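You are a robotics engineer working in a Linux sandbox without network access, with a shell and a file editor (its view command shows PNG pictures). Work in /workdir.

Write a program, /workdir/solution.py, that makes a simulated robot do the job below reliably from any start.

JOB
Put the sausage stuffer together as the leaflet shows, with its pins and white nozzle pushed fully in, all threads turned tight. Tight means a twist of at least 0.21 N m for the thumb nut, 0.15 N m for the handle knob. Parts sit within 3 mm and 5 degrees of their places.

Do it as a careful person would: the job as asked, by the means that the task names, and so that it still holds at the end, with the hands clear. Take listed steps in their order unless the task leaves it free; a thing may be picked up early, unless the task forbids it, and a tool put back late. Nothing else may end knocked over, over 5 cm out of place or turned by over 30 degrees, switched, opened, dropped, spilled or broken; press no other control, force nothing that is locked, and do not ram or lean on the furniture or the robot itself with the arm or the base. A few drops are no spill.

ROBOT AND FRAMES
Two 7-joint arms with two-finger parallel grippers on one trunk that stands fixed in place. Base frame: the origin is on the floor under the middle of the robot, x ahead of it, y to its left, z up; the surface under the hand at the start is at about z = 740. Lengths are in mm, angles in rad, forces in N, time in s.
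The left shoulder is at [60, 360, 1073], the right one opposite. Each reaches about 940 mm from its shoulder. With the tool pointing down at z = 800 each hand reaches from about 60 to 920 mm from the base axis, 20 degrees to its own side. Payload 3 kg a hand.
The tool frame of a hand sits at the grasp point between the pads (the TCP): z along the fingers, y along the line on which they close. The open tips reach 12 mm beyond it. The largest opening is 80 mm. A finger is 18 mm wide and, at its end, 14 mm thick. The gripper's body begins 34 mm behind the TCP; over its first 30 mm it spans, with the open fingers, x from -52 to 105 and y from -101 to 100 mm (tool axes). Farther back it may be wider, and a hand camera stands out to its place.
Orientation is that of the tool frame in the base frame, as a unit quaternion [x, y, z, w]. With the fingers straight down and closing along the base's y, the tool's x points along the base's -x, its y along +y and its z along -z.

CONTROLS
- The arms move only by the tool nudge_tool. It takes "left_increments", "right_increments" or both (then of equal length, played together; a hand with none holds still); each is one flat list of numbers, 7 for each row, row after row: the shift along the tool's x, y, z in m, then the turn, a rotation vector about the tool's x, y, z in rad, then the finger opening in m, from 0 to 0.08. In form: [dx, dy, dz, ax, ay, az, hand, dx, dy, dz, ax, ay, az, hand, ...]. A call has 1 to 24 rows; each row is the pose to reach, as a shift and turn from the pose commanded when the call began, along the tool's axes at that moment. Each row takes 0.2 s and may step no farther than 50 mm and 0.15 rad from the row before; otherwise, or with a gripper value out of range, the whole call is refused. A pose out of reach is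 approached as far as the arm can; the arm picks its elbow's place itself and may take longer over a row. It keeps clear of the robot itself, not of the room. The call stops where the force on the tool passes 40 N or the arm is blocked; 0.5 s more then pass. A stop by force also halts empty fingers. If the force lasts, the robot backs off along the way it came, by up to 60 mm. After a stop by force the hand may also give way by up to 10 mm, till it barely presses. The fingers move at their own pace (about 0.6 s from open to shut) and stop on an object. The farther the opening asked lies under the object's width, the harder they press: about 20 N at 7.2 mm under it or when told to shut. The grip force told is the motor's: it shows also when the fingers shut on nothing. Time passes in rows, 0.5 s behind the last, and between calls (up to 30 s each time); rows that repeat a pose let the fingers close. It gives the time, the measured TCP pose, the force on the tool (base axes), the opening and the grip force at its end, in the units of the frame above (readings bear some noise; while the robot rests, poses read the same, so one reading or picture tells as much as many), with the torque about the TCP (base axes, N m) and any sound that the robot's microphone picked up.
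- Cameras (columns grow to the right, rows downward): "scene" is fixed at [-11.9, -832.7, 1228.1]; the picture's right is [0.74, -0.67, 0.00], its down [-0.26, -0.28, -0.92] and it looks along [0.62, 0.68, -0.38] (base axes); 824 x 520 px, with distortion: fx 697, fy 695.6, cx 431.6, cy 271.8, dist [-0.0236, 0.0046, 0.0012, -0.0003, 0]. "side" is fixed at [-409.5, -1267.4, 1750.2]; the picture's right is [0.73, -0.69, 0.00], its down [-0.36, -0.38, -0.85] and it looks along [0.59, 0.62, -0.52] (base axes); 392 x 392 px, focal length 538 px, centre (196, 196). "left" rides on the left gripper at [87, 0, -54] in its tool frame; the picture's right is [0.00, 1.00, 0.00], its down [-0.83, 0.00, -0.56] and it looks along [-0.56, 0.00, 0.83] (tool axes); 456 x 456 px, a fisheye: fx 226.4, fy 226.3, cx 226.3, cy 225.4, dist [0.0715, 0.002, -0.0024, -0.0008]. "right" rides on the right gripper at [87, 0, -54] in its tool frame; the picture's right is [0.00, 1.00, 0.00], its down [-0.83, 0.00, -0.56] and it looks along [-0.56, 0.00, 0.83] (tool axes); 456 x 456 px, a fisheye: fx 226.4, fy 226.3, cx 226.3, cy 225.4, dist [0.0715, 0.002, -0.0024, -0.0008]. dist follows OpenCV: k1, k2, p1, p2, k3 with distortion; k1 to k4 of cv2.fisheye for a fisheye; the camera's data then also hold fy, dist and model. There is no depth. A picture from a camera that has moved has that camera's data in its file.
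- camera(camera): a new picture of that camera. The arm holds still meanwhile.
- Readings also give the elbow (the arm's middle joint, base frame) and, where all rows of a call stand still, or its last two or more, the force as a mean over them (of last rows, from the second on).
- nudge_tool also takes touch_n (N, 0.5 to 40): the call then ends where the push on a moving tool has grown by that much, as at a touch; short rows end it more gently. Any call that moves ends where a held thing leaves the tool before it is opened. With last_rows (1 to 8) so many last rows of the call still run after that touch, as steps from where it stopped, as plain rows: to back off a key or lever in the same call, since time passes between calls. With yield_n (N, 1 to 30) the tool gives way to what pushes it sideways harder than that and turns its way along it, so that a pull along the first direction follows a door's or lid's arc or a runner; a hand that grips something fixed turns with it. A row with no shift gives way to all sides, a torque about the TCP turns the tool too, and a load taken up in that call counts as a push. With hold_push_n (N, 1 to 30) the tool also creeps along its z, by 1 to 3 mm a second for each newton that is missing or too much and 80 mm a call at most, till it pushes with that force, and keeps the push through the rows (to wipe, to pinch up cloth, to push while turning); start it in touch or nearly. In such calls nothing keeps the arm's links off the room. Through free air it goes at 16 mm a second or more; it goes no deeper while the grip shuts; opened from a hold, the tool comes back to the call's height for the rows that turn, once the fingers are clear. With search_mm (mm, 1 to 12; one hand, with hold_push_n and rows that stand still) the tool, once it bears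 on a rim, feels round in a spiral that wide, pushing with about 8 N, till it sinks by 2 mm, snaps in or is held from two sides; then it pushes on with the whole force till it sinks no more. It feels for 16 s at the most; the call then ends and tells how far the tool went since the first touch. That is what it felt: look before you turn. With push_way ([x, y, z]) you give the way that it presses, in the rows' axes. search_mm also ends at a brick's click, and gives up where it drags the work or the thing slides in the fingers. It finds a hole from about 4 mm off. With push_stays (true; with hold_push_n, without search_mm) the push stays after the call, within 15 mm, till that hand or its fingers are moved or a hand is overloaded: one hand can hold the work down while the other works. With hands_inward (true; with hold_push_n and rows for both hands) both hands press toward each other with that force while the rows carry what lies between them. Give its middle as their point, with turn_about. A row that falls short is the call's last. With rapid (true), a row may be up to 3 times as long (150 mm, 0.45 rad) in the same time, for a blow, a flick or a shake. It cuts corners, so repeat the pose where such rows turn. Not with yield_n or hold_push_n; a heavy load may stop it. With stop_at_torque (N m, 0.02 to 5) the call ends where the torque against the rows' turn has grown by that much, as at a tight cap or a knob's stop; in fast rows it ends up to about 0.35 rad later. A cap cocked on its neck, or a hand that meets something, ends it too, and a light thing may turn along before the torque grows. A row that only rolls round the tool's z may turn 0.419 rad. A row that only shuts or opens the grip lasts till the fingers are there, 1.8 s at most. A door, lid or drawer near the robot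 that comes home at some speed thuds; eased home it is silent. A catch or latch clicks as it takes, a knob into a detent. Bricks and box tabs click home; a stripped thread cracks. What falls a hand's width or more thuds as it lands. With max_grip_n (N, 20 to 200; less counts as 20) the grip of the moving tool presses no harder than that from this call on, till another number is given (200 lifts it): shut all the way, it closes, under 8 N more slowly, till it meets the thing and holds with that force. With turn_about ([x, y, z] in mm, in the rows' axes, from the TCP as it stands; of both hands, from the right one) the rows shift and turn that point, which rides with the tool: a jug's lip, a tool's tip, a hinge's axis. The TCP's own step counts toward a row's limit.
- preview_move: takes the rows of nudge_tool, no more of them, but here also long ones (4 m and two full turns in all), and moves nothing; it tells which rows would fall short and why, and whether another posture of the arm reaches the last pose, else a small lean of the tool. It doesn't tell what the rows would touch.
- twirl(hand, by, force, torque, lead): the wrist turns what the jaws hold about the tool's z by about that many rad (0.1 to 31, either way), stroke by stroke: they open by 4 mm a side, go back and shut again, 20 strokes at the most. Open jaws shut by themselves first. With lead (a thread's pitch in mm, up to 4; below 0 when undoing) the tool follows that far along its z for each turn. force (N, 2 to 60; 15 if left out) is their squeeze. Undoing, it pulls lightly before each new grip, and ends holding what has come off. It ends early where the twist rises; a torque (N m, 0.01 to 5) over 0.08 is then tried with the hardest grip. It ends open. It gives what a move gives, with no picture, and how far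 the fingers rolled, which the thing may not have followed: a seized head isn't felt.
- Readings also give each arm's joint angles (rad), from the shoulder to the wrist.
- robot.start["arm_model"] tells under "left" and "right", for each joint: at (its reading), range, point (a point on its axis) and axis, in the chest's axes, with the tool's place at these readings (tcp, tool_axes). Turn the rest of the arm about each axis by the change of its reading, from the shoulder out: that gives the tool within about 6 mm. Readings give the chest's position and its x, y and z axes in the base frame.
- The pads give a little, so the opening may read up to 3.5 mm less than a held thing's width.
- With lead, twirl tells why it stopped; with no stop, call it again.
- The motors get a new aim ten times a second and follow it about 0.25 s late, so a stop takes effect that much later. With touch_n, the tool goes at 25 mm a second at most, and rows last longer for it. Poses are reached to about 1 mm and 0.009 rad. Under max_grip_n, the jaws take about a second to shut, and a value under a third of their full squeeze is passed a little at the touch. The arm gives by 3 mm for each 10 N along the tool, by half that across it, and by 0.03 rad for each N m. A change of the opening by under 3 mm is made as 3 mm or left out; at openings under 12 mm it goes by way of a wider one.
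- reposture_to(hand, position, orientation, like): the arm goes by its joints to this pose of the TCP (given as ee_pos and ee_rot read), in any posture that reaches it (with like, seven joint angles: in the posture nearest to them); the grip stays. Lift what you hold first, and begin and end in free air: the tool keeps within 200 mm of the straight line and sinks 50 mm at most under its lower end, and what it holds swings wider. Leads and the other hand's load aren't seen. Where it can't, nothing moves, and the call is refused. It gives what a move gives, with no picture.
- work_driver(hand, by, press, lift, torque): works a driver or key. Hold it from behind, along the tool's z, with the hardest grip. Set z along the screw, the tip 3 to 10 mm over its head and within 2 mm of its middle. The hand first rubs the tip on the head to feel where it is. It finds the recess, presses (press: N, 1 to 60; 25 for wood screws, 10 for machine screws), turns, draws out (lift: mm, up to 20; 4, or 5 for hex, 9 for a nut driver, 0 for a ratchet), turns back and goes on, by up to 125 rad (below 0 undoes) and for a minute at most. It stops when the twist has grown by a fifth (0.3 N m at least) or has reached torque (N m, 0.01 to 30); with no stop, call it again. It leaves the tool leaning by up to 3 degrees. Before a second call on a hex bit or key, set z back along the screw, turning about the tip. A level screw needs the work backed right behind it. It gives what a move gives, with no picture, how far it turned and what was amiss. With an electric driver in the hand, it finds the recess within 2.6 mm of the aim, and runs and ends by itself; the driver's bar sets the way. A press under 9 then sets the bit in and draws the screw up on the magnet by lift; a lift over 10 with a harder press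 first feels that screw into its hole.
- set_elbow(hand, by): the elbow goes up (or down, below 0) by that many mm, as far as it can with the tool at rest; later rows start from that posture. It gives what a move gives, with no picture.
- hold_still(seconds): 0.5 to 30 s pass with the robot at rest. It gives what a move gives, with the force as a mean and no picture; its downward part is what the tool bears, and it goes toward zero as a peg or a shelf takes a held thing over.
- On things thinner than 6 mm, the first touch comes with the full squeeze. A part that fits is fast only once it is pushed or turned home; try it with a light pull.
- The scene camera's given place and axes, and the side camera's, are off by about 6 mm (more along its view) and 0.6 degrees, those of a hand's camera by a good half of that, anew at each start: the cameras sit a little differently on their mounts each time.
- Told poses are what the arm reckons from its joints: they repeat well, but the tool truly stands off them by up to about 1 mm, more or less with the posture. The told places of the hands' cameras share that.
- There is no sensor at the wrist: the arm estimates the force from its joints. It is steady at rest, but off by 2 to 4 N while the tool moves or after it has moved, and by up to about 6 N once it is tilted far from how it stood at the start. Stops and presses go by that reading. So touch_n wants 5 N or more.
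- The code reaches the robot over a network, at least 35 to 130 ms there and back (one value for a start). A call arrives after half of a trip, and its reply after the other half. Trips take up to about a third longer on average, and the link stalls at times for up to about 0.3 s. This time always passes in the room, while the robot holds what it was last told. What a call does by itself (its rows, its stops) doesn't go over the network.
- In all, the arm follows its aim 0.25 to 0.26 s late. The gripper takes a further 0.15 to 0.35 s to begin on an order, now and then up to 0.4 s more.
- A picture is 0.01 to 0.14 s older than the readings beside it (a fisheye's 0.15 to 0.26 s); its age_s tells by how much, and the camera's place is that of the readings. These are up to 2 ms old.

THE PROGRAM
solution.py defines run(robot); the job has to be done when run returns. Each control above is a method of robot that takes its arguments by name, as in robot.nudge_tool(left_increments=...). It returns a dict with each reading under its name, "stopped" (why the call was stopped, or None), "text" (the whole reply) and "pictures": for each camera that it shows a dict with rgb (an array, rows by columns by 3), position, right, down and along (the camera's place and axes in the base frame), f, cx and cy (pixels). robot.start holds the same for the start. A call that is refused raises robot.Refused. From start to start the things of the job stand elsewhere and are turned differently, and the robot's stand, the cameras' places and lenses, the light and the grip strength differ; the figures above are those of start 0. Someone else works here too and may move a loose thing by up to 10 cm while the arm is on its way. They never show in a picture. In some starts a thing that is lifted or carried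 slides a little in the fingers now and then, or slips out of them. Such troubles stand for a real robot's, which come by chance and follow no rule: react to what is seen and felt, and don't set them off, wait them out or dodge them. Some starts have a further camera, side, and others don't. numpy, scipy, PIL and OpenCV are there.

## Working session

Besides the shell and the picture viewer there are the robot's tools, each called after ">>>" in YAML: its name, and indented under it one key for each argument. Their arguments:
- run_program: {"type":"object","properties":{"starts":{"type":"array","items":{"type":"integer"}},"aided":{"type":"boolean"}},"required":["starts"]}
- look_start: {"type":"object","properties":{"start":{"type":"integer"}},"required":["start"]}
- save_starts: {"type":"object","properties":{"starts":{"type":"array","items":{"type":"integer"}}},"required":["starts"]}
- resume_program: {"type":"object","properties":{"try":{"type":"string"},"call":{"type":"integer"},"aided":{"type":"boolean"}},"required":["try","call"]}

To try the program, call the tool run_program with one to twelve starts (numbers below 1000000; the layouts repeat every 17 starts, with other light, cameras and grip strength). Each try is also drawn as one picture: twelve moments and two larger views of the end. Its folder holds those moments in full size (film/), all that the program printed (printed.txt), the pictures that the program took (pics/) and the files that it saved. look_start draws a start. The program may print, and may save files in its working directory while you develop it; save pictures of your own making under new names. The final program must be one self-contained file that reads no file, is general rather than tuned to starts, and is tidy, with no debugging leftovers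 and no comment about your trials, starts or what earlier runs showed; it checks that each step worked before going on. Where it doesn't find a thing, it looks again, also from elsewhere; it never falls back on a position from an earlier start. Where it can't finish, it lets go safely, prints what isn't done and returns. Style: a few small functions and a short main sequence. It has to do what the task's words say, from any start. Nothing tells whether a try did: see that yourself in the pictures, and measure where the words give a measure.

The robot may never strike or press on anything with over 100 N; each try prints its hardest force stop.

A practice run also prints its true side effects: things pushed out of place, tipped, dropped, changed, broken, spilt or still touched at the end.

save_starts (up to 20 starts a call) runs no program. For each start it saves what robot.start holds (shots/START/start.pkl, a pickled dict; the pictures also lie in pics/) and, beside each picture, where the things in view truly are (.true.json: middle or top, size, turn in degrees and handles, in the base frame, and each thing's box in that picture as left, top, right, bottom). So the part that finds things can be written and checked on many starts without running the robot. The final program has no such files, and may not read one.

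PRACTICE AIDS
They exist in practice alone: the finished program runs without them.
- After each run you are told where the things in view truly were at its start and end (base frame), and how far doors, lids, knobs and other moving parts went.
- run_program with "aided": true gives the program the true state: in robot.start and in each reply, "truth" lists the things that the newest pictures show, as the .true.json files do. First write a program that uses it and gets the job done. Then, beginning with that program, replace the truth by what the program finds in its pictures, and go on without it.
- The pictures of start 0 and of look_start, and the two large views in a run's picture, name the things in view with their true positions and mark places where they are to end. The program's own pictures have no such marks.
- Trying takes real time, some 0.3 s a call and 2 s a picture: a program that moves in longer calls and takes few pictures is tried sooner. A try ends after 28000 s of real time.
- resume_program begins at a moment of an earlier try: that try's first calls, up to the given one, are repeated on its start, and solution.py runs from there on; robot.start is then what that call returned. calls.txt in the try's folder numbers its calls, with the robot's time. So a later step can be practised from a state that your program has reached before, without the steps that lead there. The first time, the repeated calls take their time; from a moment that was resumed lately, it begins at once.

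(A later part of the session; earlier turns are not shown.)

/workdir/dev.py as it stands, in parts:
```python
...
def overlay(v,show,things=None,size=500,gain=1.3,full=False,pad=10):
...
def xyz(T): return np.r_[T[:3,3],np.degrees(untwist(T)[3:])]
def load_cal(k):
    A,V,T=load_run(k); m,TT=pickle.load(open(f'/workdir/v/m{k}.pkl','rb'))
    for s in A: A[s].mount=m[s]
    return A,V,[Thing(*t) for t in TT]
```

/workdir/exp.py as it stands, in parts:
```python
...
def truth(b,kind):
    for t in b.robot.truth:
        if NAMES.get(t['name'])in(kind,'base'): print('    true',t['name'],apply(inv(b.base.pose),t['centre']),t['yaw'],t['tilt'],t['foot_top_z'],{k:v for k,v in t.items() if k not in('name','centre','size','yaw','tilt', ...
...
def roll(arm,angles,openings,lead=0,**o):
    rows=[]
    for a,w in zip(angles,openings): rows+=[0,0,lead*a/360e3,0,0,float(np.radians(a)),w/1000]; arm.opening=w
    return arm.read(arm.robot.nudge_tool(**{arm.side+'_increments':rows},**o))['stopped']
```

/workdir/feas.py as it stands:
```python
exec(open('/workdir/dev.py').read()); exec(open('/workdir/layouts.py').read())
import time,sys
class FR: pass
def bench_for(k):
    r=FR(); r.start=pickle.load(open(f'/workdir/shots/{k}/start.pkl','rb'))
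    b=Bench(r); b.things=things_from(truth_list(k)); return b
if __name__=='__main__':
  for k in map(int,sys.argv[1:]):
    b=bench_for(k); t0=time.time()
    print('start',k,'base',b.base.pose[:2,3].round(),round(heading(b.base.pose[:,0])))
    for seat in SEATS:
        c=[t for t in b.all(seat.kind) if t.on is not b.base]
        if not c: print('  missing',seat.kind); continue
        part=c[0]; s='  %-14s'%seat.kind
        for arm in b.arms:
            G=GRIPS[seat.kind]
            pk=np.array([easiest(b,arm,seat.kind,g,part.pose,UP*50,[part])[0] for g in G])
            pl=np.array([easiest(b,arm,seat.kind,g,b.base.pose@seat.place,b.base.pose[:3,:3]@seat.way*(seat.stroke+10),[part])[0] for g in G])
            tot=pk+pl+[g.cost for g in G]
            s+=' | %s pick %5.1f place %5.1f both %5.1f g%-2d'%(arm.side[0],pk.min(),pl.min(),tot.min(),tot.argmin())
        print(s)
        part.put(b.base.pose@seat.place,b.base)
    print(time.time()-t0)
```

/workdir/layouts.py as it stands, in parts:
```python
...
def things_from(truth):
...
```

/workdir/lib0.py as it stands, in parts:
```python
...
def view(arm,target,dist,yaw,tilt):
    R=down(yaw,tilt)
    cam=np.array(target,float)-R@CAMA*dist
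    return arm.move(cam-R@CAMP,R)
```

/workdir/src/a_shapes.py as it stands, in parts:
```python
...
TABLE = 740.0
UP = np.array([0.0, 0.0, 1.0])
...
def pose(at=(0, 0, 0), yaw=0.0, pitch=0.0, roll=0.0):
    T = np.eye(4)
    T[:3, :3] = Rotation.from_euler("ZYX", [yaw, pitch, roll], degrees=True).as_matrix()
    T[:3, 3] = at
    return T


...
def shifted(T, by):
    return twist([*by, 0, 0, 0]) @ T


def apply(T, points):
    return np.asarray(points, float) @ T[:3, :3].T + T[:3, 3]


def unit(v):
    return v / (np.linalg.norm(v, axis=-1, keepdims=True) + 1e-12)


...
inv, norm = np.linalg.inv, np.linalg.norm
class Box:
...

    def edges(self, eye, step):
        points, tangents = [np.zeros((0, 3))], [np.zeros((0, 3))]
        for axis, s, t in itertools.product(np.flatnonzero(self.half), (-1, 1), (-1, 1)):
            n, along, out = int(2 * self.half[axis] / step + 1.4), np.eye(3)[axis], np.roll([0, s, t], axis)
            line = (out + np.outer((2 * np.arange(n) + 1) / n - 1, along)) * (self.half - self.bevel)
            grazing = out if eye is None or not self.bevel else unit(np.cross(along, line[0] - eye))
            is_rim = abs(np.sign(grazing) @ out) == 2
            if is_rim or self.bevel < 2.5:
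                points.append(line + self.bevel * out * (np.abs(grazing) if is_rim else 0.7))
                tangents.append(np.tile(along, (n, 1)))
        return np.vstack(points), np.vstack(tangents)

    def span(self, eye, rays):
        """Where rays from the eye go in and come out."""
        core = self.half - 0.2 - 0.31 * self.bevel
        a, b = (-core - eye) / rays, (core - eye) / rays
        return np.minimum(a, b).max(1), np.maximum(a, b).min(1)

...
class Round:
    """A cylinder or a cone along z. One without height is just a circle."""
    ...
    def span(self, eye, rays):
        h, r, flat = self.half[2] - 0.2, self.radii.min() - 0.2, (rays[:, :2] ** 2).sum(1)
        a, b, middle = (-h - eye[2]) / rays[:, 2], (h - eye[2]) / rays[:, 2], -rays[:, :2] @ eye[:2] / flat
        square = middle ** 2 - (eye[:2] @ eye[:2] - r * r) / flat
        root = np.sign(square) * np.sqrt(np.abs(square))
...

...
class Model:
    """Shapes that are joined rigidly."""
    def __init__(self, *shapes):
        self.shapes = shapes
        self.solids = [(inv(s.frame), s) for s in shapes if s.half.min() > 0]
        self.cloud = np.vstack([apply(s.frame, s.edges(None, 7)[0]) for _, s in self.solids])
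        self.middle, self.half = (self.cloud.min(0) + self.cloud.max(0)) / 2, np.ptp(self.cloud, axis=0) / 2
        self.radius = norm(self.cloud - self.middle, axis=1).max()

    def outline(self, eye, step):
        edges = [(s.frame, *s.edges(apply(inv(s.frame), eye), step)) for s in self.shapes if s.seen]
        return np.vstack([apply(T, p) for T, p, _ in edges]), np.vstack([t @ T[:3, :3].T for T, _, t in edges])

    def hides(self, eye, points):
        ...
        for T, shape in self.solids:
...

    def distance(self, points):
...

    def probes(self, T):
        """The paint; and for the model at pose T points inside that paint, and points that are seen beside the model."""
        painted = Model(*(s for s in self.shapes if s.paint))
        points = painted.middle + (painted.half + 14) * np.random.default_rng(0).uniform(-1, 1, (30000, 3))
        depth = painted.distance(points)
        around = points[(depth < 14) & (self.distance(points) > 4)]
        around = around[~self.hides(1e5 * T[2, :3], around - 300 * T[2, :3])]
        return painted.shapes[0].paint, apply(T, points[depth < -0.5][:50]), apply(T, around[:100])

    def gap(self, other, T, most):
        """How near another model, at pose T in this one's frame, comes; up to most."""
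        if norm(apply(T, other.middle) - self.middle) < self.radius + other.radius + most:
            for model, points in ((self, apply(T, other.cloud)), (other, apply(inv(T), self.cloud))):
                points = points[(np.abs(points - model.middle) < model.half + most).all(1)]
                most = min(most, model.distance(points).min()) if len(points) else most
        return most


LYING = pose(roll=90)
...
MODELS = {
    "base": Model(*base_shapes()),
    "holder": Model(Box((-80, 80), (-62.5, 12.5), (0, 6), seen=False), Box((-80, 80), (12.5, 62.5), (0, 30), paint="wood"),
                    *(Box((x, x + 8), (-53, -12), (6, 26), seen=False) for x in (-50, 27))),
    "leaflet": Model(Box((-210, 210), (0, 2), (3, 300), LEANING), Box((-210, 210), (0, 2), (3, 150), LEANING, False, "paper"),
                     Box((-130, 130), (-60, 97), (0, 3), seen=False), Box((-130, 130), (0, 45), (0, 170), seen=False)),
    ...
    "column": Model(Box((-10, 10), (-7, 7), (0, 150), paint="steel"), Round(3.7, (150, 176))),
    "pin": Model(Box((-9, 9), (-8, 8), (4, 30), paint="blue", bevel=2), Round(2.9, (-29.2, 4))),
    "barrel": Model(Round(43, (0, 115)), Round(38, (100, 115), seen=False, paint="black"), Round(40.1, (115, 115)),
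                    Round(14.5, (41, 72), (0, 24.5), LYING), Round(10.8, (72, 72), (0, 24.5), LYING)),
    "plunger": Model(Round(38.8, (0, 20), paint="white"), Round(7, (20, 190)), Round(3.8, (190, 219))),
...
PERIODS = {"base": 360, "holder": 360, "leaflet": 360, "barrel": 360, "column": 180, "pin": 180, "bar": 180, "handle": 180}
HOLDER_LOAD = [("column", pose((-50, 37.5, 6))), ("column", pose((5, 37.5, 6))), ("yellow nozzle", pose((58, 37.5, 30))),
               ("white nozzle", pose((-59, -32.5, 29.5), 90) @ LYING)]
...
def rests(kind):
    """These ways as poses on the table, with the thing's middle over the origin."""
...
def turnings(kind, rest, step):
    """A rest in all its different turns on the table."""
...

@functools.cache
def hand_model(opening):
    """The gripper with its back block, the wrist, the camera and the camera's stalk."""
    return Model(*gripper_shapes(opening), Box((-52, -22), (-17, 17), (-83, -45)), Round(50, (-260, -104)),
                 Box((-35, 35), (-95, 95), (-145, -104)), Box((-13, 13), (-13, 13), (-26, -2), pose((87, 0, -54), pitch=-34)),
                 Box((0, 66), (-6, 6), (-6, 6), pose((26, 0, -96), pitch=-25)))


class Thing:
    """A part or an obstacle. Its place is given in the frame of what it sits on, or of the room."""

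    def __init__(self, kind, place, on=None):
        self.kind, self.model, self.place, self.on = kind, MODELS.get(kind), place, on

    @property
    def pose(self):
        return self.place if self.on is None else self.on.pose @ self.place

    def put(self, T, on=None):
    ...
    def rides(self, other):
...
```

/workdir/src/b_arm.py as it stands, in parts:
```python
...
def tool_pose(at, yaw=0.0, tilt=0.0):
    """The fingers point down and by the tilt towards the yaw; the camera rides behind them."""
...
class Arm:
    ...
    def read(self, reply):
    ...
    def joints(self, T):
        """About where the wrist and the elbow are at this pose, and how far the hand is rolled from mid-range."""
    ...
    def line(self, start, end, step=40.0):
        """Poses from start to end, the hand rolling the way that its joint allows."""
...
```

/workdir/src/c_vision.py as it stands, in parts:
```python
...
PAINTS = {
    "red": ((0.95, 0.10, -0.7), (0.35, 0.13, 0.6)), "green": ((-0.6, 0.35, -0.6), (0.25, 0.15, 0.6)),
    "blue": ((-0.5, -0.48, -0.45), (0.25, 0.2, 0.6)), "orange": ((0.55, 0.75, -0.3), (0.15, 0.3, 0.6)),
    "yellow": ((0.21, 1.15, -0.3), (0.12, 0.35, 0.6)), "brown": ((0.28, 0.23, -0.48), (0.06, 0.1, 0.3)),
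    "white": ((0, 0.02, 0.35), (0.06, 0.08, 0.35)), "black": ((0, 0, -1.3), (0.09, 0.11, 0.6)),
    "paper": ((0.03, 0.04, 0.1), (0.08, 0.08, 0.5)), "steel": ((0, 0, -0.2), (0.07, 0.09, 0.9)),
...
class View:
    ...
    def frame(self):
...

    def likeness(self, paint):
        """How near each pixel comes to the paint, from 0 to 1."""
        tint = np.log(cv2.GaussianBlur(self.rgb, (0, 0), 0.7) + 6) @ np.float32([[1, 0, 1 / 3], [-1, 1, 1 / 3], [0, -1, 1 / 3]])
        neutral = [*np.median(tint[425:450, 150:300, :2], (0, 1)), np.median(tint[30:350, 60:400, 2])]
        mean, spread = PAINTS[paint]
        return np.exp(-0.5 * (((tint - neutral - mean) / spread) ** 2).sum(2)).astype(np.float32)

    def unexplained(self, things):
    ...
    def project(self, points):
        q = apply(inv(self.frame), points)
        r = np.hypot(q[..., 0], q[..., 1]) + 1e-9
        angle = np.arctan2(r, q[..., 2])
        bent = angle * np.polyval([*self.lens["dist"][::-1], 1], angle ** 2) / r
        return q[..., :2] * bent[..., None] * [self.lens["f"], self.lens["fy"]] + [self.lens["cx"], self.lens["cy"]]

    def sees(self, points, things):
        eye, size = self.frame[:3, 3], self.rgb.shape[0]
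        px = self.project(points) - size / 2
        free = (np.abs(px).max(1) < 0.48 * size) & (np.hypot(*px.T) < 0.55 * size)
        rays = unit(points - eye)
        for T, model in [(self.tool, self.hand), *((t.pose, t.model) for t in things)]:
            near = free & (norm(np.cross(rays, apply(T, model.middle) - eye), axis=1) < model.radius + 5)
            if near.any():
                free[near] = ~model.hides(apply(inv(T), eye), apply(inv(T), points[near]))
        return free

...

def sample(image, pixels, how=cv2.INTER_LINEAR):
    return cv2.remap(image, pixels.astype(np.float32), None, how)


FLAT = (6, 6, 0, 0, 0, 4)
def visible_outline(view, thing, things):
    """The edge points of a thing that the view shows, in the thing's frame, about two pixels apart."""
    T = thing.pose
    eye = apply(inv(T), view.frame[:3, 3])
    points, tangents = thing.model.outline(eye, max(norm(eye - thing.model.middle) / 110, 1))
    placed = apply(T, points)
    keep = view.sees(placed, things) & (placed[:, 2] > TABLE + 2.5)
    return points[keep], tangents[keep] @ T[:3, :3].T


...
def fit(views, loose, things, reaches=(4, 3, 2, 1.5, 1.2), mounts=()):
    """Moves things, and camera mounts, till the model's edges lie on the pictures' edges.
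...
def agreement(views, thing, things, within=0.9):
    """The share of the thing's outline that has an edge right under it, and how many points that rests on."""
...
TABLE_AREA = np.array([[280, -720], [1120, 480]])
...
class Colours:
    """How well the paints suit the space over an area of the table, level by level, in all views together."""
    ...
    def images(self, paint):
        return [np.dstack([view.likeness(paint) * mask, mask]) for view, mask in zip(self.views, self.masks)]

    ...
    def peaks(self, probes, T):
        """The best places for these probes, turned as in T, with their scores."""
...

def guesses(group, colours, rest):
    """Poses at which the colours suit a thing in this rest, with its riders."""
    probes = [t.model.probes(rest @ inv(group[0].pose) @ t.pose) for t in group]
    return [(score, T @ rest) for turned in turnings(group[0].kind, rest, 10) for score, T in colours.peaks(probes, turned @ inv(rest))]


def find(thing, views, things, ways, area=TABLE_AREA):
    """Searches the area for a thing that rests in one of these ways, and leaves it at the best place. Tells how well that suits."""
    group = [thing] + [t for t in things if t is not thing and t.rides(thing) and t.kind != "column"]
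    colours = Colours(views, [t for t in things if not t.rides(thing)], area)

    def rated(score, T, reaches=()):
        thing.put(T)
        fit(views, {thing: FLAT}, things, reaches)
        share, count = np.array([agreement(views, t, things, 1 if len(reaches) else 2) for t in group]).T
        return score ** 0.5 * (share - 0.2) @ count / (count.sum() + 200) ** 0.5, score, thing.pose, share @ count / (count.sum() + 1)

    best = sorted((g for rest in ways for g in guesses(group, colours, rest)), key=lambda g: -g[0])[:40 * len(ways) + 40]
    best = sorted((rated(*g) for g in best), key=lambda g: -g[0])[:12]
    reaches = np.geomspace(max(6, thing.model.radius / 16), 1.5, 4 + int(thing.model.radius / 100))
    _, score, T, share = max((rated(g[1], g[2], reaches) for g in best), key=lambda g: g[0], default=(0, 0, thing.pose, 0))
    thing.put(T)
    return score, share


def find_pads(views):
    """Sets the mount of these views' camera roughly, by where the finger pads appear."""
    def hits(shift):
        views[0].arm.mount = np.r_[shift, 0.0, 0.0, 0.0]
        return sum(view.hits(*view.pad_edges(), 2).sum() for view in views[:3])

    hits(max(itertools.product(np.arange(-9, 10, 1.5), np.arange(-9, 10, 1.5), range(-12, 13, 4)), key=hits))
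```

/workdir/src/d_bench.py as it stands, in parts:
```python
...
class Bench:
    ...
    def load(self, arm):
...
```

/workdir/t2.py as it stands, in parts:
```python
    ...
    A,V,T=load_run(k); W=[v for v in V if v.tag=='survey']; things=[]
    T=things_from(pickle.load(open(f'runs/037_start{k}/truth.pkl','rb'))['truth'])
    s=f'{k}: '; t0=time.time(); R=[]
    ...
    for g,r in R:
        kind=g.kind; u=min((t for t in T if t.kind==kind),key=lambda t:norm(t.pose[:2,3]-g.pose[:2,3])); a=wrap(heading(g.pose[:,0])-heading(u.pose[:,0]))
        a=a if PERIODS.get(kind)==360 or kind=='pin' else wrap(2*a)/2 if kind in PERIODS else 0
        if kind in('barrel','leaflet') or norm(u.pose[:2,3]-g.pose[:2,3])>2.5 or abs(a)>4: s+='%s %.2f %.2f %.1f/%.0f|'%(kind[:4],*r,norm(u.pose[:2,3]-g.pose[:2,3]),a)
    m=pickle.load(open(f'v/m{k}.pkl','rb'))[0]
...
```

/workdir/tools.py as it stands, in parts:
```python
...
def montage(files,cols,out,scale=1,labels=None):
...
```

View /workdir/v/a.png

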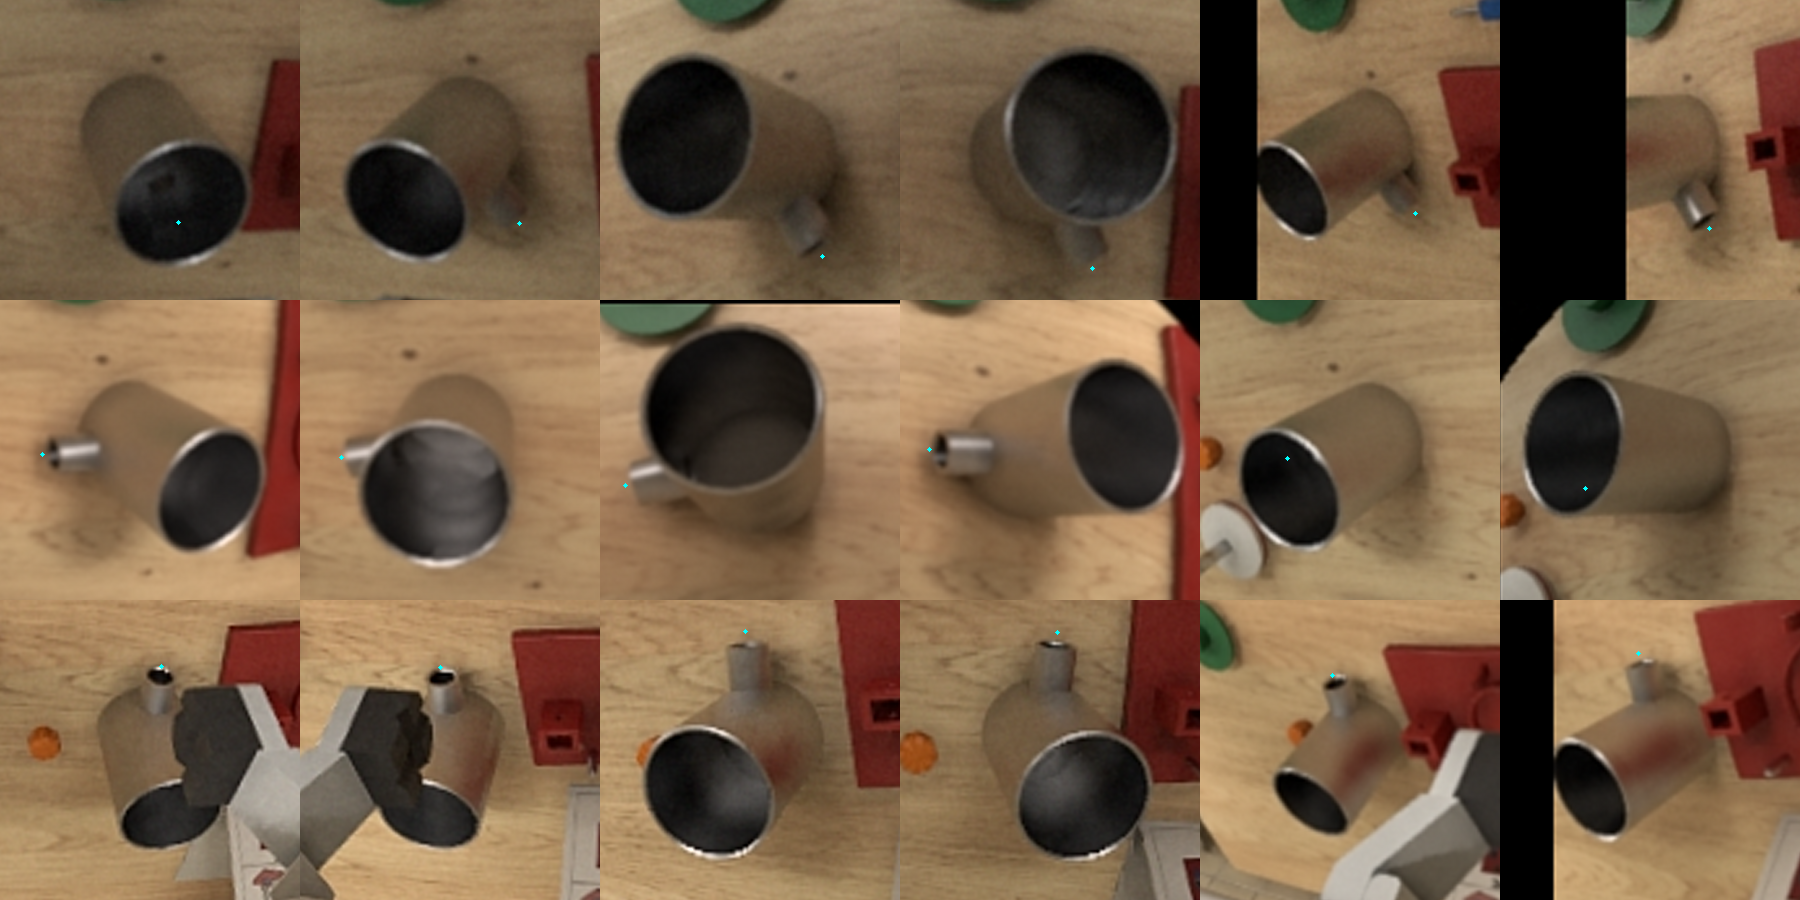

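```bash
cd /workdir; python - <<'E'
s=open('src/a_shapes.py').read()
a=s.index('    def edges(self, eye, step):\n        points, tangents = [np.zeros'); b=s.index('    def span(self, eye, rays):\n        """Where')
s=s[:a]+'''    @functools.cache
    def frame_lines(self, step):
        """Points along the twelve edges, with the way along the edge and the way out of it."""
        rows = []
        for axis, s, t in itertools.product(np.flatnonzero(self.half), (-1, 1), (-1, 1)):
            n, along, out = int(2 * self.half[axis] / step + 1.4), np.eye(3)[axis], np.roll([0, s, t], axis)
            rows += [((out + k * along) * (self.half - self.bevel), along, out) for k in (2 * np.arange(n) + 1) / n - 1]
        return np.array(rows).swapaxes(0, 1)

    def edges(self, eye, step):
        points, along, out = self.frame_lines(step)
        grazing = out if eye is None or not self.bevel else unit(np.cross(along, points - eye))
        is_rim = np.abs((np.sign(grazing) * out).sum(1)) == 2
        keep = is_rim | (self.bevel < 2.5)
        return (points + self.bevel * out * np.where(is_rim[:, None], np.abs(grazing), 0.7))[keep], along[keep]

'''+s[b:]
s=s.replace("s.edges(apply(inv(s.frame), eye), step))","s.edges((eye - s.frame[:3, 3]) @ s.frame[:3, :3], step))")
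open('src/a_shapes.py','w').write(s)
s=open('src/c_vision.py').read()
s=s.replace("max(norm(eye - thing.model.middle) / 110, 1)","max(round(norm(eye - thing.model.middle) / 55) / 2, 1)")
s=s.replace('''        rays = unit(points - eye)
        for T, model in [(self.tool, self.hand), *((t.pose, t.model) for t in things)]:
            near = free & (norm(np.cross(rays, apply(T, model.middle) - eye), axis=1) < model.radius + 5)
''','''        rays = unit(points - eye)
        for T, model in [(self.tool, self.hand), *((t.pose, t.model) for t in things)]:
            middle = apply(T, model.middle) - eye
            near = free & (middle @ middle - (rays @ middle) ** 2 < (model.radius + 5) ** 2)
''')
s=s.replace('''        q = apply(inv(self.frame), points)
''','''        frame = self.frame
        q = (points - frame[:3, 3]) @ frame[:3, :3]
''')
a=s.index('def guesses('); b=s.index('def find_pads')
s=s[:a]+'''def guesses(group, colours, rest):
    """Poses at which the colours suit a thing in this rest, with its riders."""
    probes = [t.model.probes(rest @ inv(group[0].pose) @ t.pose) for t in group]
    turns = turnings(group[0].kind, rest, int(np.clip(700 / group[0].model.radius, 3, 10)))
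    return [(score, T @ rest) for turned in turns for score, T in colours.peaks(probes, turned @ inv(rest))]


def evidence(views, group, things, within=1.0):
    """How strongly the pictures' edges speak for these things being where they are thought to be."""
    share, count = np.array([agreement(views, t, things, within) for t in group]).T
    return (share - 0.2) @ count / (count.sum() + 200) ** 0.5


def try_places(thing, places, views, things, within=1.0):
    """Leaves the thing at the one of these places that the pictures' edges suit best."""
    def rating(place):
        thing.place = place
        return evidence(views, [thing], things, within)

    thing.place = max(places, key=rating)


def find(thing, views, things, ways, area=TABLE_AREA):
    """Searches the area for a thing that rests in one of these ways, and leaves it at the best place."""
    group = [thing] + [t for t in things if t is not thing and t.rides(thing) and t.kind != "column"]
    colours = Colours(views, [t for t in things if not t.rides(thing)], area)
    reaches = np.geomspace(max(6, thing.model.radius / 25), 1.5, 5)

    def rated(guess, reaches=()):
        thing.put(guess[1])
        nearest = sorted(views, key=lambda view: norm(view.frame[:2, 3] - guess[1][:2, 3]))[:4]
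        fit(nearest, {thing: FLAT}, things, reaches)
        return guess[0], thing.pose, guess[0] * evidence(nearest, group, things, 1 if len(reaches) else 2)

    best = sorted((guess for rest in ways for guess in guesses(group, colours, rest)), key=lambda guess: -guess[0])
    best = sorted((rated(guess) for guess in best[:50 * len(ways)] if guess[0] > 0.7 * best[0][0]), key=lambda guess: -guess[2])
    thing.put(max((rated(guess, reaches) for guess in best[:8]), key=lambda guess: guess[2], default=(0, thing.pose))[1])
    if thing.kind == "barrel":
        try_places(thing, [thing.place @ pose(yaw=yaw) for yaw in range(0, 360, 5)], views, things)
    fit(views, {thing: FLAT}, things, (2, 1.5))


def colouring(views, thing, things):
    """How well the thing's paint shows where it is thought to be, and the share of it that the best view shows."""
    paint, inside, _ = thing.model.probes(thing.pose)
    others = [t for t in things if t is not thing and t is not thing.on]
    seen = [sample(view.likeness(paint), view.project(inside)[None])[0, view.sees(inside, others)] for view in views]
    return np.concatenate([*seen, [0]]).mean(), max(map(len, seen)) / len(inside)


'''+s[b:]
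s=s.replace('''    def likeness(self, paint):
        """How near each pixel comes to the paint, from 0 to 1."""
        tint = np.log(cv2.GaussianBlur(self.rgb, (0, 0), 0.7) + 6) @ np.float32([[1, 0, 1 / 3], [-1, 1, 1 / 3], [0, -1, 1 / 3]])
        neutral = [*np.median(tint[425:450, 150:300, :2], (0, 1)), np.median(tint[30:350, 60:400, 2])]
        mean, spread = PAINTS[paint]
        return np.exp(-0.5 * (((tint - neutral - mean) / spread) ** 2).sum(2)).astype(np.float32)
''','''    @functools.cached_property
    def tint(self):
        tint = np.log(cv2.GaussianBlur(self.rgb, (0, 0), 0.7) + 6) @ np.float32([[1, 0, 1 / 3], [-1, 1, 1 / 3], [0, -1, 1 / 3]])
        return tint - [*np.median(tint[425:450, 150:300, :2], (0, 1)), np.median(tint[30:350, 60:400, 2])]
''')
s=s.replace('''def sample(image''','''def likeness(tint, paint):
    """How near a tint comes to the paint, from 0 to 1."""
    mean, spread = np.float32(PAINTS[paint])
    return np.exp(-0.5 * (((tint - mean) / spread) ** 2).sum(-1))


def sample(image''')
s=s.replace("view.likeness(paint) * mask","likeness(view.tint, paint) * mask").replace("sample(view.likeness(paint), view.project(inside)[None])[0,","likeness(sample(view.tint, view.project(inside)[None]), paint)[0,")
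open('src/c_vision.py','w').write(s)
s=open('src/a_shapes.py').read()
a=s.index('    def probes(self, T)'); b=s.index('    def gap(self, other')
s=s[:a]+'''    @functools.cached_property
    def painting(self):
        """The paint, points inside it, and points round it that are clear of the model."""
        painted = Model(*(s for s in self.shapes if s.paint))
        points = painted.middle + (painted.half + 14) * np.random.default_rng(0).uniform(-1, 1, (30000, 3))
        depth = painted.distance(points)
        return painted.shapes[0].paint, points[depth < -0.5][:50], points[(depth < 14) & (self.distance(points) > 4)][:2000]

    def probes(self, T):
        """The same at pose T, without the points that lie over or under the model."""
        paint, inside, around = self.painting
        return paint, apply(T, inside), apply(T, around[~self.hides(1e5 * T[2, :3], around - 300 * T[2, :3])][:100])

'''+s[b:]
open('src/a_shapes.py','w').write(s)
s=open('t2.py').read()
s=s.replace("        kind=g.kind;","        r=agreement(W,g,things)[0],colouring(W,g,things)[0]; kind=g.kind;").replace("if kind in('barrel','leaflet') or","if kind in('barrel','leaflet') or min(r)<.5 or")
open('t2.py','w').write(s)
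E
export OMP_NUM_THREADS=1; python t2.py 17 18 19 20 21 > v/o1.txt 2>&1 & python t2.py 22 23 24 25; wait; cat v/o1.txt
```

```text
22: leaf 0.75 0.72 1.2/1|barr 0.61 0.57 0.7/-0|nut 0.74 0.49 1.0/0| 22 [-0.13 -0.02  0.07] [-0.11  0.11  0.43]
23: leaf 0.82 0.71 0.5/0|barr 0.66 0.67 0.8/0| 20 [-0.02 -0.17  0.22] [-0.33 -0.22  0.14]
24: leaf 0.79 0.72 1.3/-0|hold 0.76 0.47 1.0/0|barr 0.62 0.57 1.1/-0|pin 0.59 0.58 3.9/-2| 19 [ 0.04  0.02 -0.03] [-0.01  0.08  0.02]
25: leaf 0.78 0.71 1.7/-0|barr 0.66 0.65 1.2/0| 18 [-0.33  0.19 -0.28] [ 0.09 -0.07  0.04]
17: leaf 0.70 0.75 2.0/-0|barr 0.64 0.60 1.2/-0|pin 0.47 0.65 31.5/-176| 21 [-0.05  0.25 -0.2 ] [-0.23  0.12 -0.08]
18: leaf 0.70 0.75 1.1/0|barr 0.65 0.62 0.8/0| 21 [-0.07 -0.03 -0.21] [ 0.17  0.3  -0.08]
19: leaf 0.69 0.75 1.3/0|barr 0.72 0.54 0.7/-0| 18 [-0.14  0.02  0.03] [-0.07  0.02 -0.17]
20: leaf 0.66 0.67 1.9/-0|barr 0.64 0.72 0.7/1|hand 0.72 0.45 0.9/-0| 18 [-0.25 -0.49  0.13] [-0.14 -0.34 -0.05]
21: leaf 0.59 0.75 0.1/0|barr 0.65 0.64 0.6/0| 18 [0.19 0.   0.19] [-0.05 -0.22 -0.05]
```

```bash
cd /workdir; cat > t1.py <<'E'
exec(open('dev.py').read())
ims=[]
for k in (17,24):
    A,V,T=load_cal(k); W=[v for v in V if v.tag=='survey']; T=things_from(pickle.load(open(f'runs/037_start{k}/truth.pkl','rb'))['truth'])
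    for b in [t for t in T if t.kind=='pin']:
        for v in sorted(W,key=lambda v:norm(v.frame[:2,3]-b.pose[:2,3]))[:4]:
            ims.append(overlay(v,[b],T,220,pad=8)); ims.append(cv2.resize(overlay(v,[b],T,220,pad=8),None,fx=1,fy=1)); 
            px=v.project(apply(b.pose,visible_outline(v,b,T)[0])); lo=np.maximum(px.min(0)-8,0).astype(int) if len(px) else [0,0]; hi=(px.max(0)+8).astype(int) if len(px) else [9,9]
            c=v.rgb[lo[1]:hi[1],lo[0]:hi[0],::-1][::-1,::-1]; ims[-1]=cv2.resize(c,None,fx=220/max(c.shape),fy=220/max(c.shape),interpolation=cv2.INTER_CUBIC).clip(0,255).astype(np.uint8)
        P=b.pose; r=[]
        for F in (P,P@pose((0,0,34),pitch=180)): b.put(F); fit(W,{b:FLAT},T,(2,1.5)); r.append((round(evidence(W,[b],T),2),xyz(inv(F)@b.pose)[:3]))
        b.put(P); print(r)
montage(ims,8,'v/a.png')
E
python t1.py
```

```text
[(np.float64(5.66), array([ 0.13,  0.  , -0.13])), (np.float64(5.94), array([ 0.53,  0.  , -0.61]))]
[(np.float64(4.55), array([ 0.14,  0.  , -1.24])), (np.float64(3.22), array([0.04, 0.  , 1.36]))]
[(np.float64(8.46), array([-0.31,  0.  , -0.96])), (np.float64(5.49), array([-0.  ,  0.  ,  0.54]))]
[(np.float64(6.02), array([-0.28,  0.  , -0.8 ])), (np.float64(5.81), array([0.29, 0.  , 0.03]))]
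```

View /workdir/v/a.png

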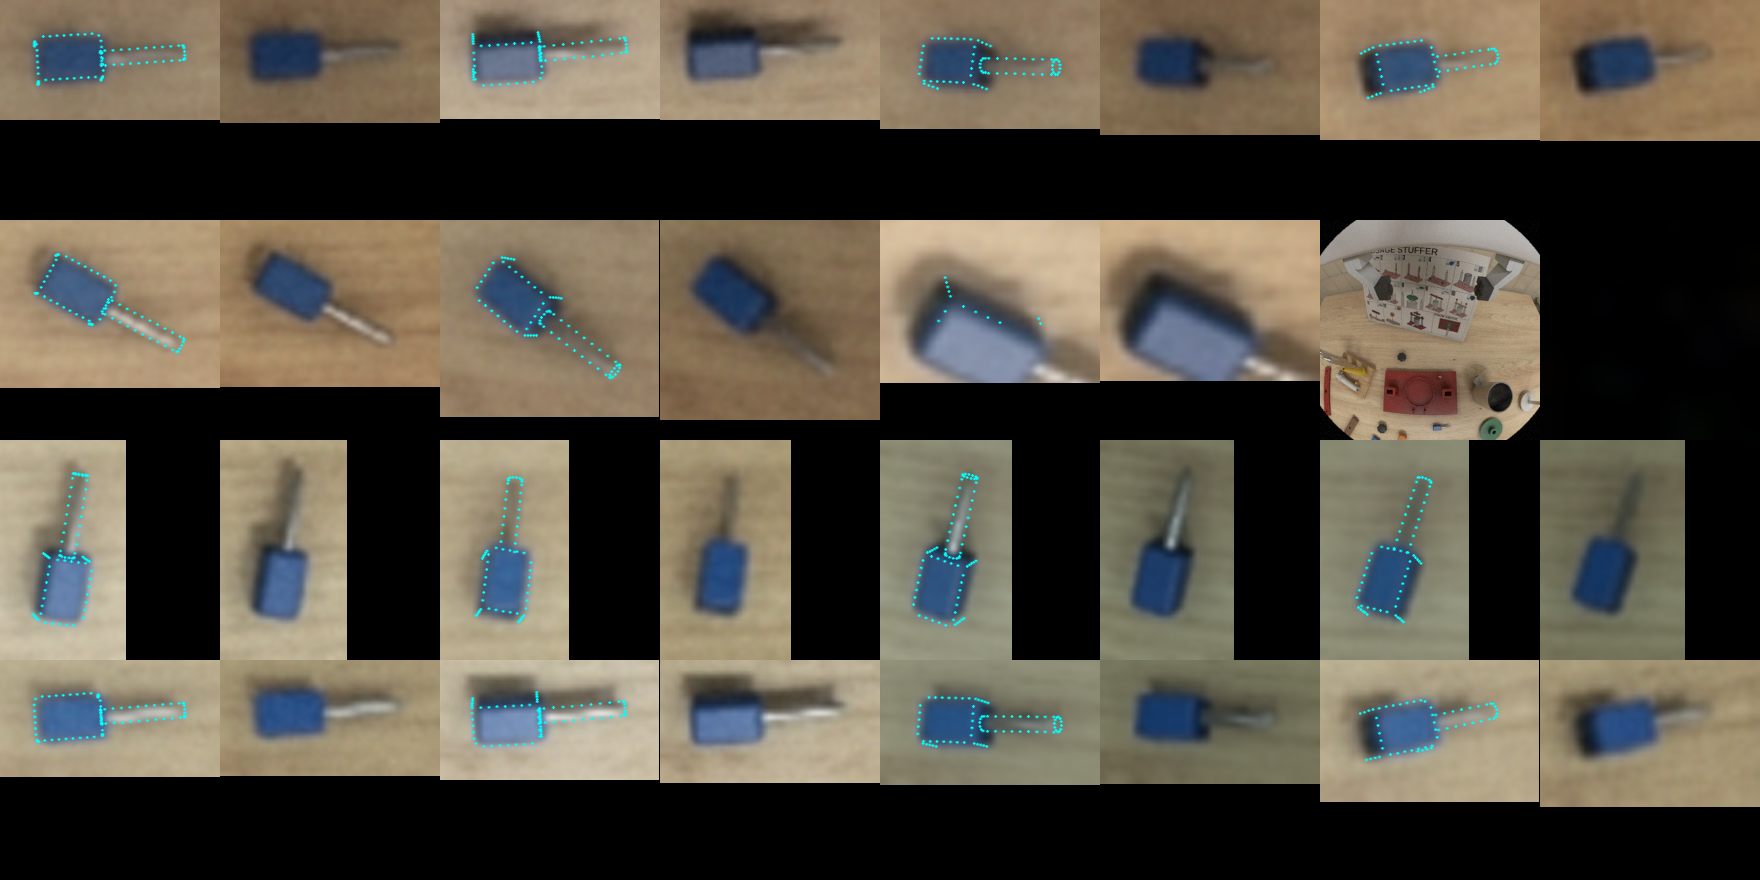

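```bash
cd /workdir; python - <<'E'
s=open('src/a_shapes.py').read()
a=s.index('    @functools.cached_property\n    def painting'); b=s.index('    def gap(self, other')
s=s[:a]+'''    @functools.cache
    def painting(self, paint):
        """Points inside a paint, and points round it that are clear of the model."""
        painted = Model(*(s for s in self.shapes if s.paint == paint))
        points = painted.middle + (painted.half + 14) * np.random.default_rng(0).uniform(-1, 1, (30000, 3))
        depth = painted.distance(points)
        return points[depth < -1][:50], points[(depth < 14) & (self.distance(points) > 4)][:2000]

    def probes(self, T):
        """The main paint with those points at pose T, less the ones that lie over or under the model."""
        inside, around = self.painting(self.paints[0])
        return self.paints[0], apply(T, inside), apply(T, around[~self.hides(1e5 * T[2, :3], around - 300 * T[2, :3])][:100])

'''+s[b:]
s=s.replace("        self.shapes = shapes\n","        self.shapes, self.paints = shapes, [s.paint for s in shapes if s.paint]\n")
s=s.replace("Round(2.9, (-29.2, 4))","Round(2.9, (-29.2, 4), paint=\"steel\")").replace("Round(14.5, (41, 72), (0, 24.5), LYING)","Round(14.5, (41, 72), (0, 24.5), LYING, paint=\"steel\")")
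s=s.replace("HOLDER_LOAD = ","LOOKALIKES = {\"barrel\": [pose(yaw=yaw) for yaw in range(0, 360, 5)], \"pin\": [pose(), pose((0, 0, 34), pitch=180)]}\nHOLDER_LOAD = ")
open('src/a_shapes.py','w').write(s)
s=open('src/c_vision.py').read()
a=s.index('def colouring'); b=s.index('def find_pads')
s=s[:a]+s[b:]
s=s.replace('''def evidence(''','''def colouring(views, thing, things, layer=0):
    """How well a paint of the thing shows where it is thought to be, and the share of it that the best view has in sight."""
    paint = thing.model.paints[layer]
    inside = apply(thing.pose, thing.model.painting(paint)[0])
    others = [t for t in things if t is not thing and t is not thing.on]
    seen = [likeness(sample(view.tint, view.project(inside)[None]), paint)[0, view.sees(inside, others)] for view in views]
    return np.concatenate([*seen, [0]]).mean(), max(map(len, seen)) / len(inside)


def evidence(''')
s=s.replace('''        return evidence(views, [thing], things, within)
''','''        return evidence(views, [thing], things, within) * (0.5 + colouring(views, thing, things, -1)[0])
''').replace("that the pictures' edges suit best","that suits the pictures best")
s=s.replace('''    if thing.kind == "barrel":
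        try_places(thing, [thing.place @ pose(yaw=yaw) for yaw in range(0, 360, 5)], views, things)
''','''    try_places(thing, [thing.place @ T for T in LOOKALIKES.get(thing.kind, [pose()])], views, things)
''')
open('src/c_vision.py','w').write(s)
s=open('t2.py').read()
s=s.replace("if kind in('barrel','leaflet') or","if kind in('barrel',) or")
open('t2.py','w').write(s)
E
export OMP_NUM_THREADS=1; python t2.py 17 18 19 20 21 > v/o1.txt 2>&1 & python t2.py 22 23 24 25; wait; cat v/o1.txt; ls runs/037_start17; head -c 600 runs/037_start17/printed.txt
```

```text
Traceback (most recent call last):
  File "/workdir/t2.py", line 10, in <module>
    t=Thing(kind,pose()); things+=[t]+[Thing(k,p,t) for k,p in HOLDER_LOAD if kind=='holder']; R.append((t,find(t,W,things,rests(kind)[:1])))
                                                                                                           ~~~~^^^^^^^^^^^^^^^^^^^^^^^^^^^^
  File "/workdir/src/c_vision.py", line 261, in find
    best = sorted((guess for rest in ways for guess in guesses(group, colours, rest)), key=lambda guess: -guess[0])
  File "/workdir/src/c_vision.py", line 261, in <genexpr>
    best = sorted((guess for rest in ways for guess in guesses(group, colours, rest)), key=lambda guess: -guess[0])
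                                                       ~~~~~~~^^^^^^^^^^^^^^^^^^^^^^
  File "/workdir/src/c_vision.py", line 222, in guesses
    return [(score, T @ rest) for turned in turns for score, T in colours.peaks(probes, turned @ inv(rest))]
                                                                  ~~~~~~~~~~~~~^^^^^^^^^^^^^^^^^^^^^^^^^^^^
  File "/workdir/src/c_vision.py", line 213, in peaks
    score = np.mean([self.mean(paint, apply(T, inside)) - self.mean(paint, apply(T, around)) for paint, inside, around in probes], 0)
                     ~~~~~~~~~^^^^^^^^^^^^^^^^^^^^^^^^^
  File "/workdir/src/c_vision.py", line 209, in mean
    return sum(self.layer(paint, level)[i:i + n, j:j + m] for i, j, level in cells) / len(cells)
           ~~~~~~~~~~~~~~~~~~~~~~~~~~~~~~~~~~~~~~~~~~~~~~~~~~~~~~~~~~~~~~~~~~~~~~~~~^~~~~~~~~~~~
ZeroDivisionError: division by zero
calls.txt
film
film.png
pics
printed.txt
solution.py
truth.pkl
views.pkl
{'name': 'leaflet', 'centre': [965.0, -132.0, 873.0], 'size': [420.0, 193.0, 265.0], 'yaw': -104.0, 'tilt': 0, 'foot_top_z': [740.0, 1005.0]}
   posture dev 52 miss 0.8 right [ 664. -192.  904.] elbow [ 276. -355. 1318.] model [ 262. -306. 1324.] q [-0.14  0.48  0.44  1.91 -0.27  0.81 -1.65] roll 59
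   posture dev 45 miss 0.6 right [ 633. -121.  929.] elbow [ 243. -295. 1336.] model [ 258. -337. 1332.] q [0.33 0.38 0.03 1.94 0.23 0.82 1.52] roll -141
   posture dev 79 miss 0.8 right [ 531. -130.  892.] elbow [ 182. -301. 1370.] model [ 143. -232. 1362.] q [ 0.49  0.17 -0.07  2.46 -0.7   0.28  Traceback (most recent call last):
  File "/workdir/t2.py", line 10, in <module>
    t=Thing(kind,pose()); things+=[t]+[Thing(k,p,t) for k,p in HOLDER_LOAD if kind=='holder']; R.append((t,find(t,W,things,rests(kind)[:1])))
                                                                                                           ~~~~^^^^^^^^^^^^^^^^^^^^^^^^^^^^
  File "/workdir/src/c_vision.py", line 261, in find
    best = sorted((guess for rest in ways for guess in guesses(group, colours, rest)), key=lambda guess: -guess[0])
  File "/workdir/src/c_vision.py", line 261, in <genexpr>
    best = sorted((guess for rest in ways for guess in guesses(group, colours, rest)), key=lambda guess: -guess[0])
                                                       ~~~~~~~^^^^^^^^^^^^^^^^^^^^^^
  File "/workdir/src/c_vision.py", line 222, in guesses
    return [(score, T @ rest) for turned in turns for score, T in colours.peaks(probes, turned @ inv(rest))]
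                                                                  ~~~~~~~~~~~~~^^^^^^^^^^^^^^^^^^^^^^^^^^^^
  File "/workdir/src/c_vision.py", line 213, in peaks
    score = np.mean([self.mean(paint, apply(T, inside)) - self.mean(paint, apply(T, around)) for paint, inside, around in probes], 0)
                     ~~~~~~~~~^^^^^^^^^^^^^^^^^^^^^^^^^
  File "/workdir/src/c_vision.py", line 209, in mean
    return sum(self.layer(paint, level)[i:i + n, j:j + m] for i, j, level in cells) / len(cells)
           ~~~~~~~~~~~~~~~~~~~~~~~~~~~~~~~~~~~~~~~~~~~~~~~~~~~~~~~~~~~~~~~~~~~~~~~~~^~~~~~~~~~~~
ZeroDivisionError: division by zero
```

```bash
cd /workdir; sed -i 's/points\[depth < -1\]\[:50\]/points[depth < -0.5][:50]/' src/a_shapes.py
cat > src/e_grips.py <<'E'


# ---------------------------------------------------------------- how parts are held and where they go

class Grip:
    """The tool's pose in the part's frame, the part's width there, and how little this grip is liked."""

    def __init__(self, tool, width, cost=0.0):
        self.tool, self.width, self.cost, self.opening = tool, width, cost, min(max(width + 24, 30), 80)


def grips(at, yaws, tilts, width, frame=np.eye(4)):
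    """Grips at a point of a part that stands, or that lies as in frame; the first tilt is the best."""
    return [Grip(inv(frame) @ tool_pose(at, yaw, tilt), width, abs(tilt - tilts[0]) / 8) for yaw in yaws for tilt in tilts]


def turning_grip(kind, rest, along, width, above=0.0, yaw=-90):
    """A flat grip on a part that lies in an unusual rest. Tipping the hand the other way turns the part by a quarter."""
    T = rests(kind)[rest]
    at = apply(T, UP * along) + UP * above
    return [Grip(inv(T) @ tool_pose((*at[:2], max(at[2], TABLE + 16)), yaw, -50), width, 6)]


GRIPS = {
    "yellow nozzle": grips((0, 0, 86), [0], (0, -20, 20), 14.5) + grips((0, 0, 75), [0], (40, -40), 16) + turning_grip("yellow nozzle", 1, 75, 16),
    "column": grips((0, 0, 145), [0], (0, 15, -15), 14) + grips((0, 0, 145), [90], (0, 15, -15), 20)
    + turning_grip("column", 1, 143, 20) + turning_grip("column", 2, 143, 14),
    "pin": grips((0, -26, 8.5), [90], (23,), 18, LYING),
    "barrel": [g for a in (0, 15, 30) for side in (-1, 1)
               for g in grips(apply(pose(yaw=a * side), (0, -41.5, 101)), [a * side + 90 - 90 * side], (0, 15, -15), 3)],
    "white nozzle": grips((0, -60, 2.5), [90], (0, 10), 20.5, LYING) + grips((0, -46, 3.5), [90], (22,), 21.5, LYING),
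    "plunger": grips((0, 0, 188), [0], (0, -20), 14),
    "cover": grips((0, 0, 28), [0], (-50, -46, -54), 30),
    "bar": grips((13, 0, 14.5), [0], (-35, -30), 32) + grips((38, 0, 13.5), [0], (0,), 32),
    "nut": grips((0, 0, 18), [0], (0,), 30),
    "handle": grips((0, 0, 14), [0], (0,), 26),
    "knob": grips((0, 0, 18), [0], (0,), 26.5),
}
# Grips that serve only to move a part on the table or to turn it over.
SPARE_GRIPS = {
    "pin": grips((0, -17, 6), [90, -90], (0,), 18, LYING) + grips((0, -17, 8.5), [90, -90], (-25,), 18, LYING) + turning_grip("pin", 1, 14, 18),
    "white nozzle": grips((0, -50, 2.5), [-90], (0,), 21, LYING),
    "cover": grips((0, 0, 26), [0], (0, -25), 30),
    "bar": grips((0, 0, 14), [0], (0,), 32),
    "nut": grips((0, 0, 18), [0], (-25,), 30) + turning_grip("nut", 1, 17, 30) + turning_grip("nut", 2, 5, 30),
    "knob": grips((0, 0, 18), [0], (-25,), 26.5) + turning_grip("knob", 1, 17, 26.5) + turning_grip("knob", 2, 7, 26.5),
    "handle": grips((0, 0, 16), [0], (-25,), 26),
}

# A part goes in against its own z over the stroke. Some are let go short of home and pushed on with the fingertips.
Seat = collections.namedtuple("Seat", "kind place stroke short tip torque", defaults=(0, None, 0))
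SEATS = [
    Seat("yellow nozzle", pose((67.4, 50, 16)), 29),
    *(Seat("column", pose((x, 0, 16)), 40) for x in (-88, 88)),
    *(Seat("pin", pose((x, -10.2, 40.5)) @ LYING, 32, 6, tool_pose((x, -53, 44.5), 90, 33)) for x in (-88, 88)),
    Seat("barrel", pose((0, 0, 16)), 20),
    Seat("white nozzle", pose((0, -47, 40.5)) @ LYING, 25, 0, tool_pose((0, -174, 41), 90, 30)),
    Seat("plunger", pose((0, 0, 20)), 111),
    Seat("cover", pose((0, 0, 123)), 117),
    Seat("bar", pose((0, 0, 166)), 74),
    *(Seat("nut", pose((x, 0, 178)), 14, 7, torque=0.21) for x in (-88, 88)),
    Seat("handle", pose((0, 0, 210)), 30),
    Seat("knob", pose((0, 0, 226)), 14, 7, torque=0.15),
]
E
cat > src/f_plan.py <<'E'


# ---------------------------------------------------------------- planning

Hold = collections.namedtuple("Hold", "cost arm grip place tool")


def discomfort(bench, arm, poses, opening, ignore=()):
    """The cost of going through these poses; infinite where the arm would not reach or would touch something."""
    strain, cost = 0.0, 0.0
    for T in poses:
        strain = max(strain, arm.strain(T))
        if strain >= 1 or apply(T, hand_model(round(opening)).cloud)[:, 2].min() < TABLE + 1:
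            return np.inf
    for T in poses:
        room = bench.room(arm, T, opening, ignore, 20)
        if room < 3:
            return np.inf
        cost += 40 / room / len(poses)
    return cost + 6 * strain ** 2


def holds(bench, part, place, motion, pairs):
    """For each pair of arm and grip that can do it, the easiest way to hold the part at a place and to go through a motion."""
    spins = [place @ pose(yaw=yaw) for yaw in range(0, 360, PERIODS.get(part.kind, 15))]
    for arm, grip in pairs:
        for P in sorted(spins, key=lambda P: round(arm.strain(P @ grip.tool), 1) + 0.001 * abs(arm.joints(P @ grip.tool)[2])):
            ...
E
python - <<'E'
exec(open('/workdir/dev.py').read())
from feas import bench_for
import time
b=bench_for(0); arm=b.arms[0]; T=tool_pose((620,-150,800),10,10)
for f in(lambda:arm.strain(T),lambda:b.room(arm,T,50),lambda:b.room(arm,shifted(T,[-100,-300,100]),50),lambda:arm.line(T,T)):
    t0=time.time(); [f() for _ in range(100)]; print((time.time()-t0)*10,'ms')
print(len(hand_model(50).cloud),len(MODELS['base'].cloud))
E
```

```text
0.1101064682006836 ms
2.0917177200317383 ms
1.3037824630737305 ms
0.6121182441711426 ms
1048 598
```

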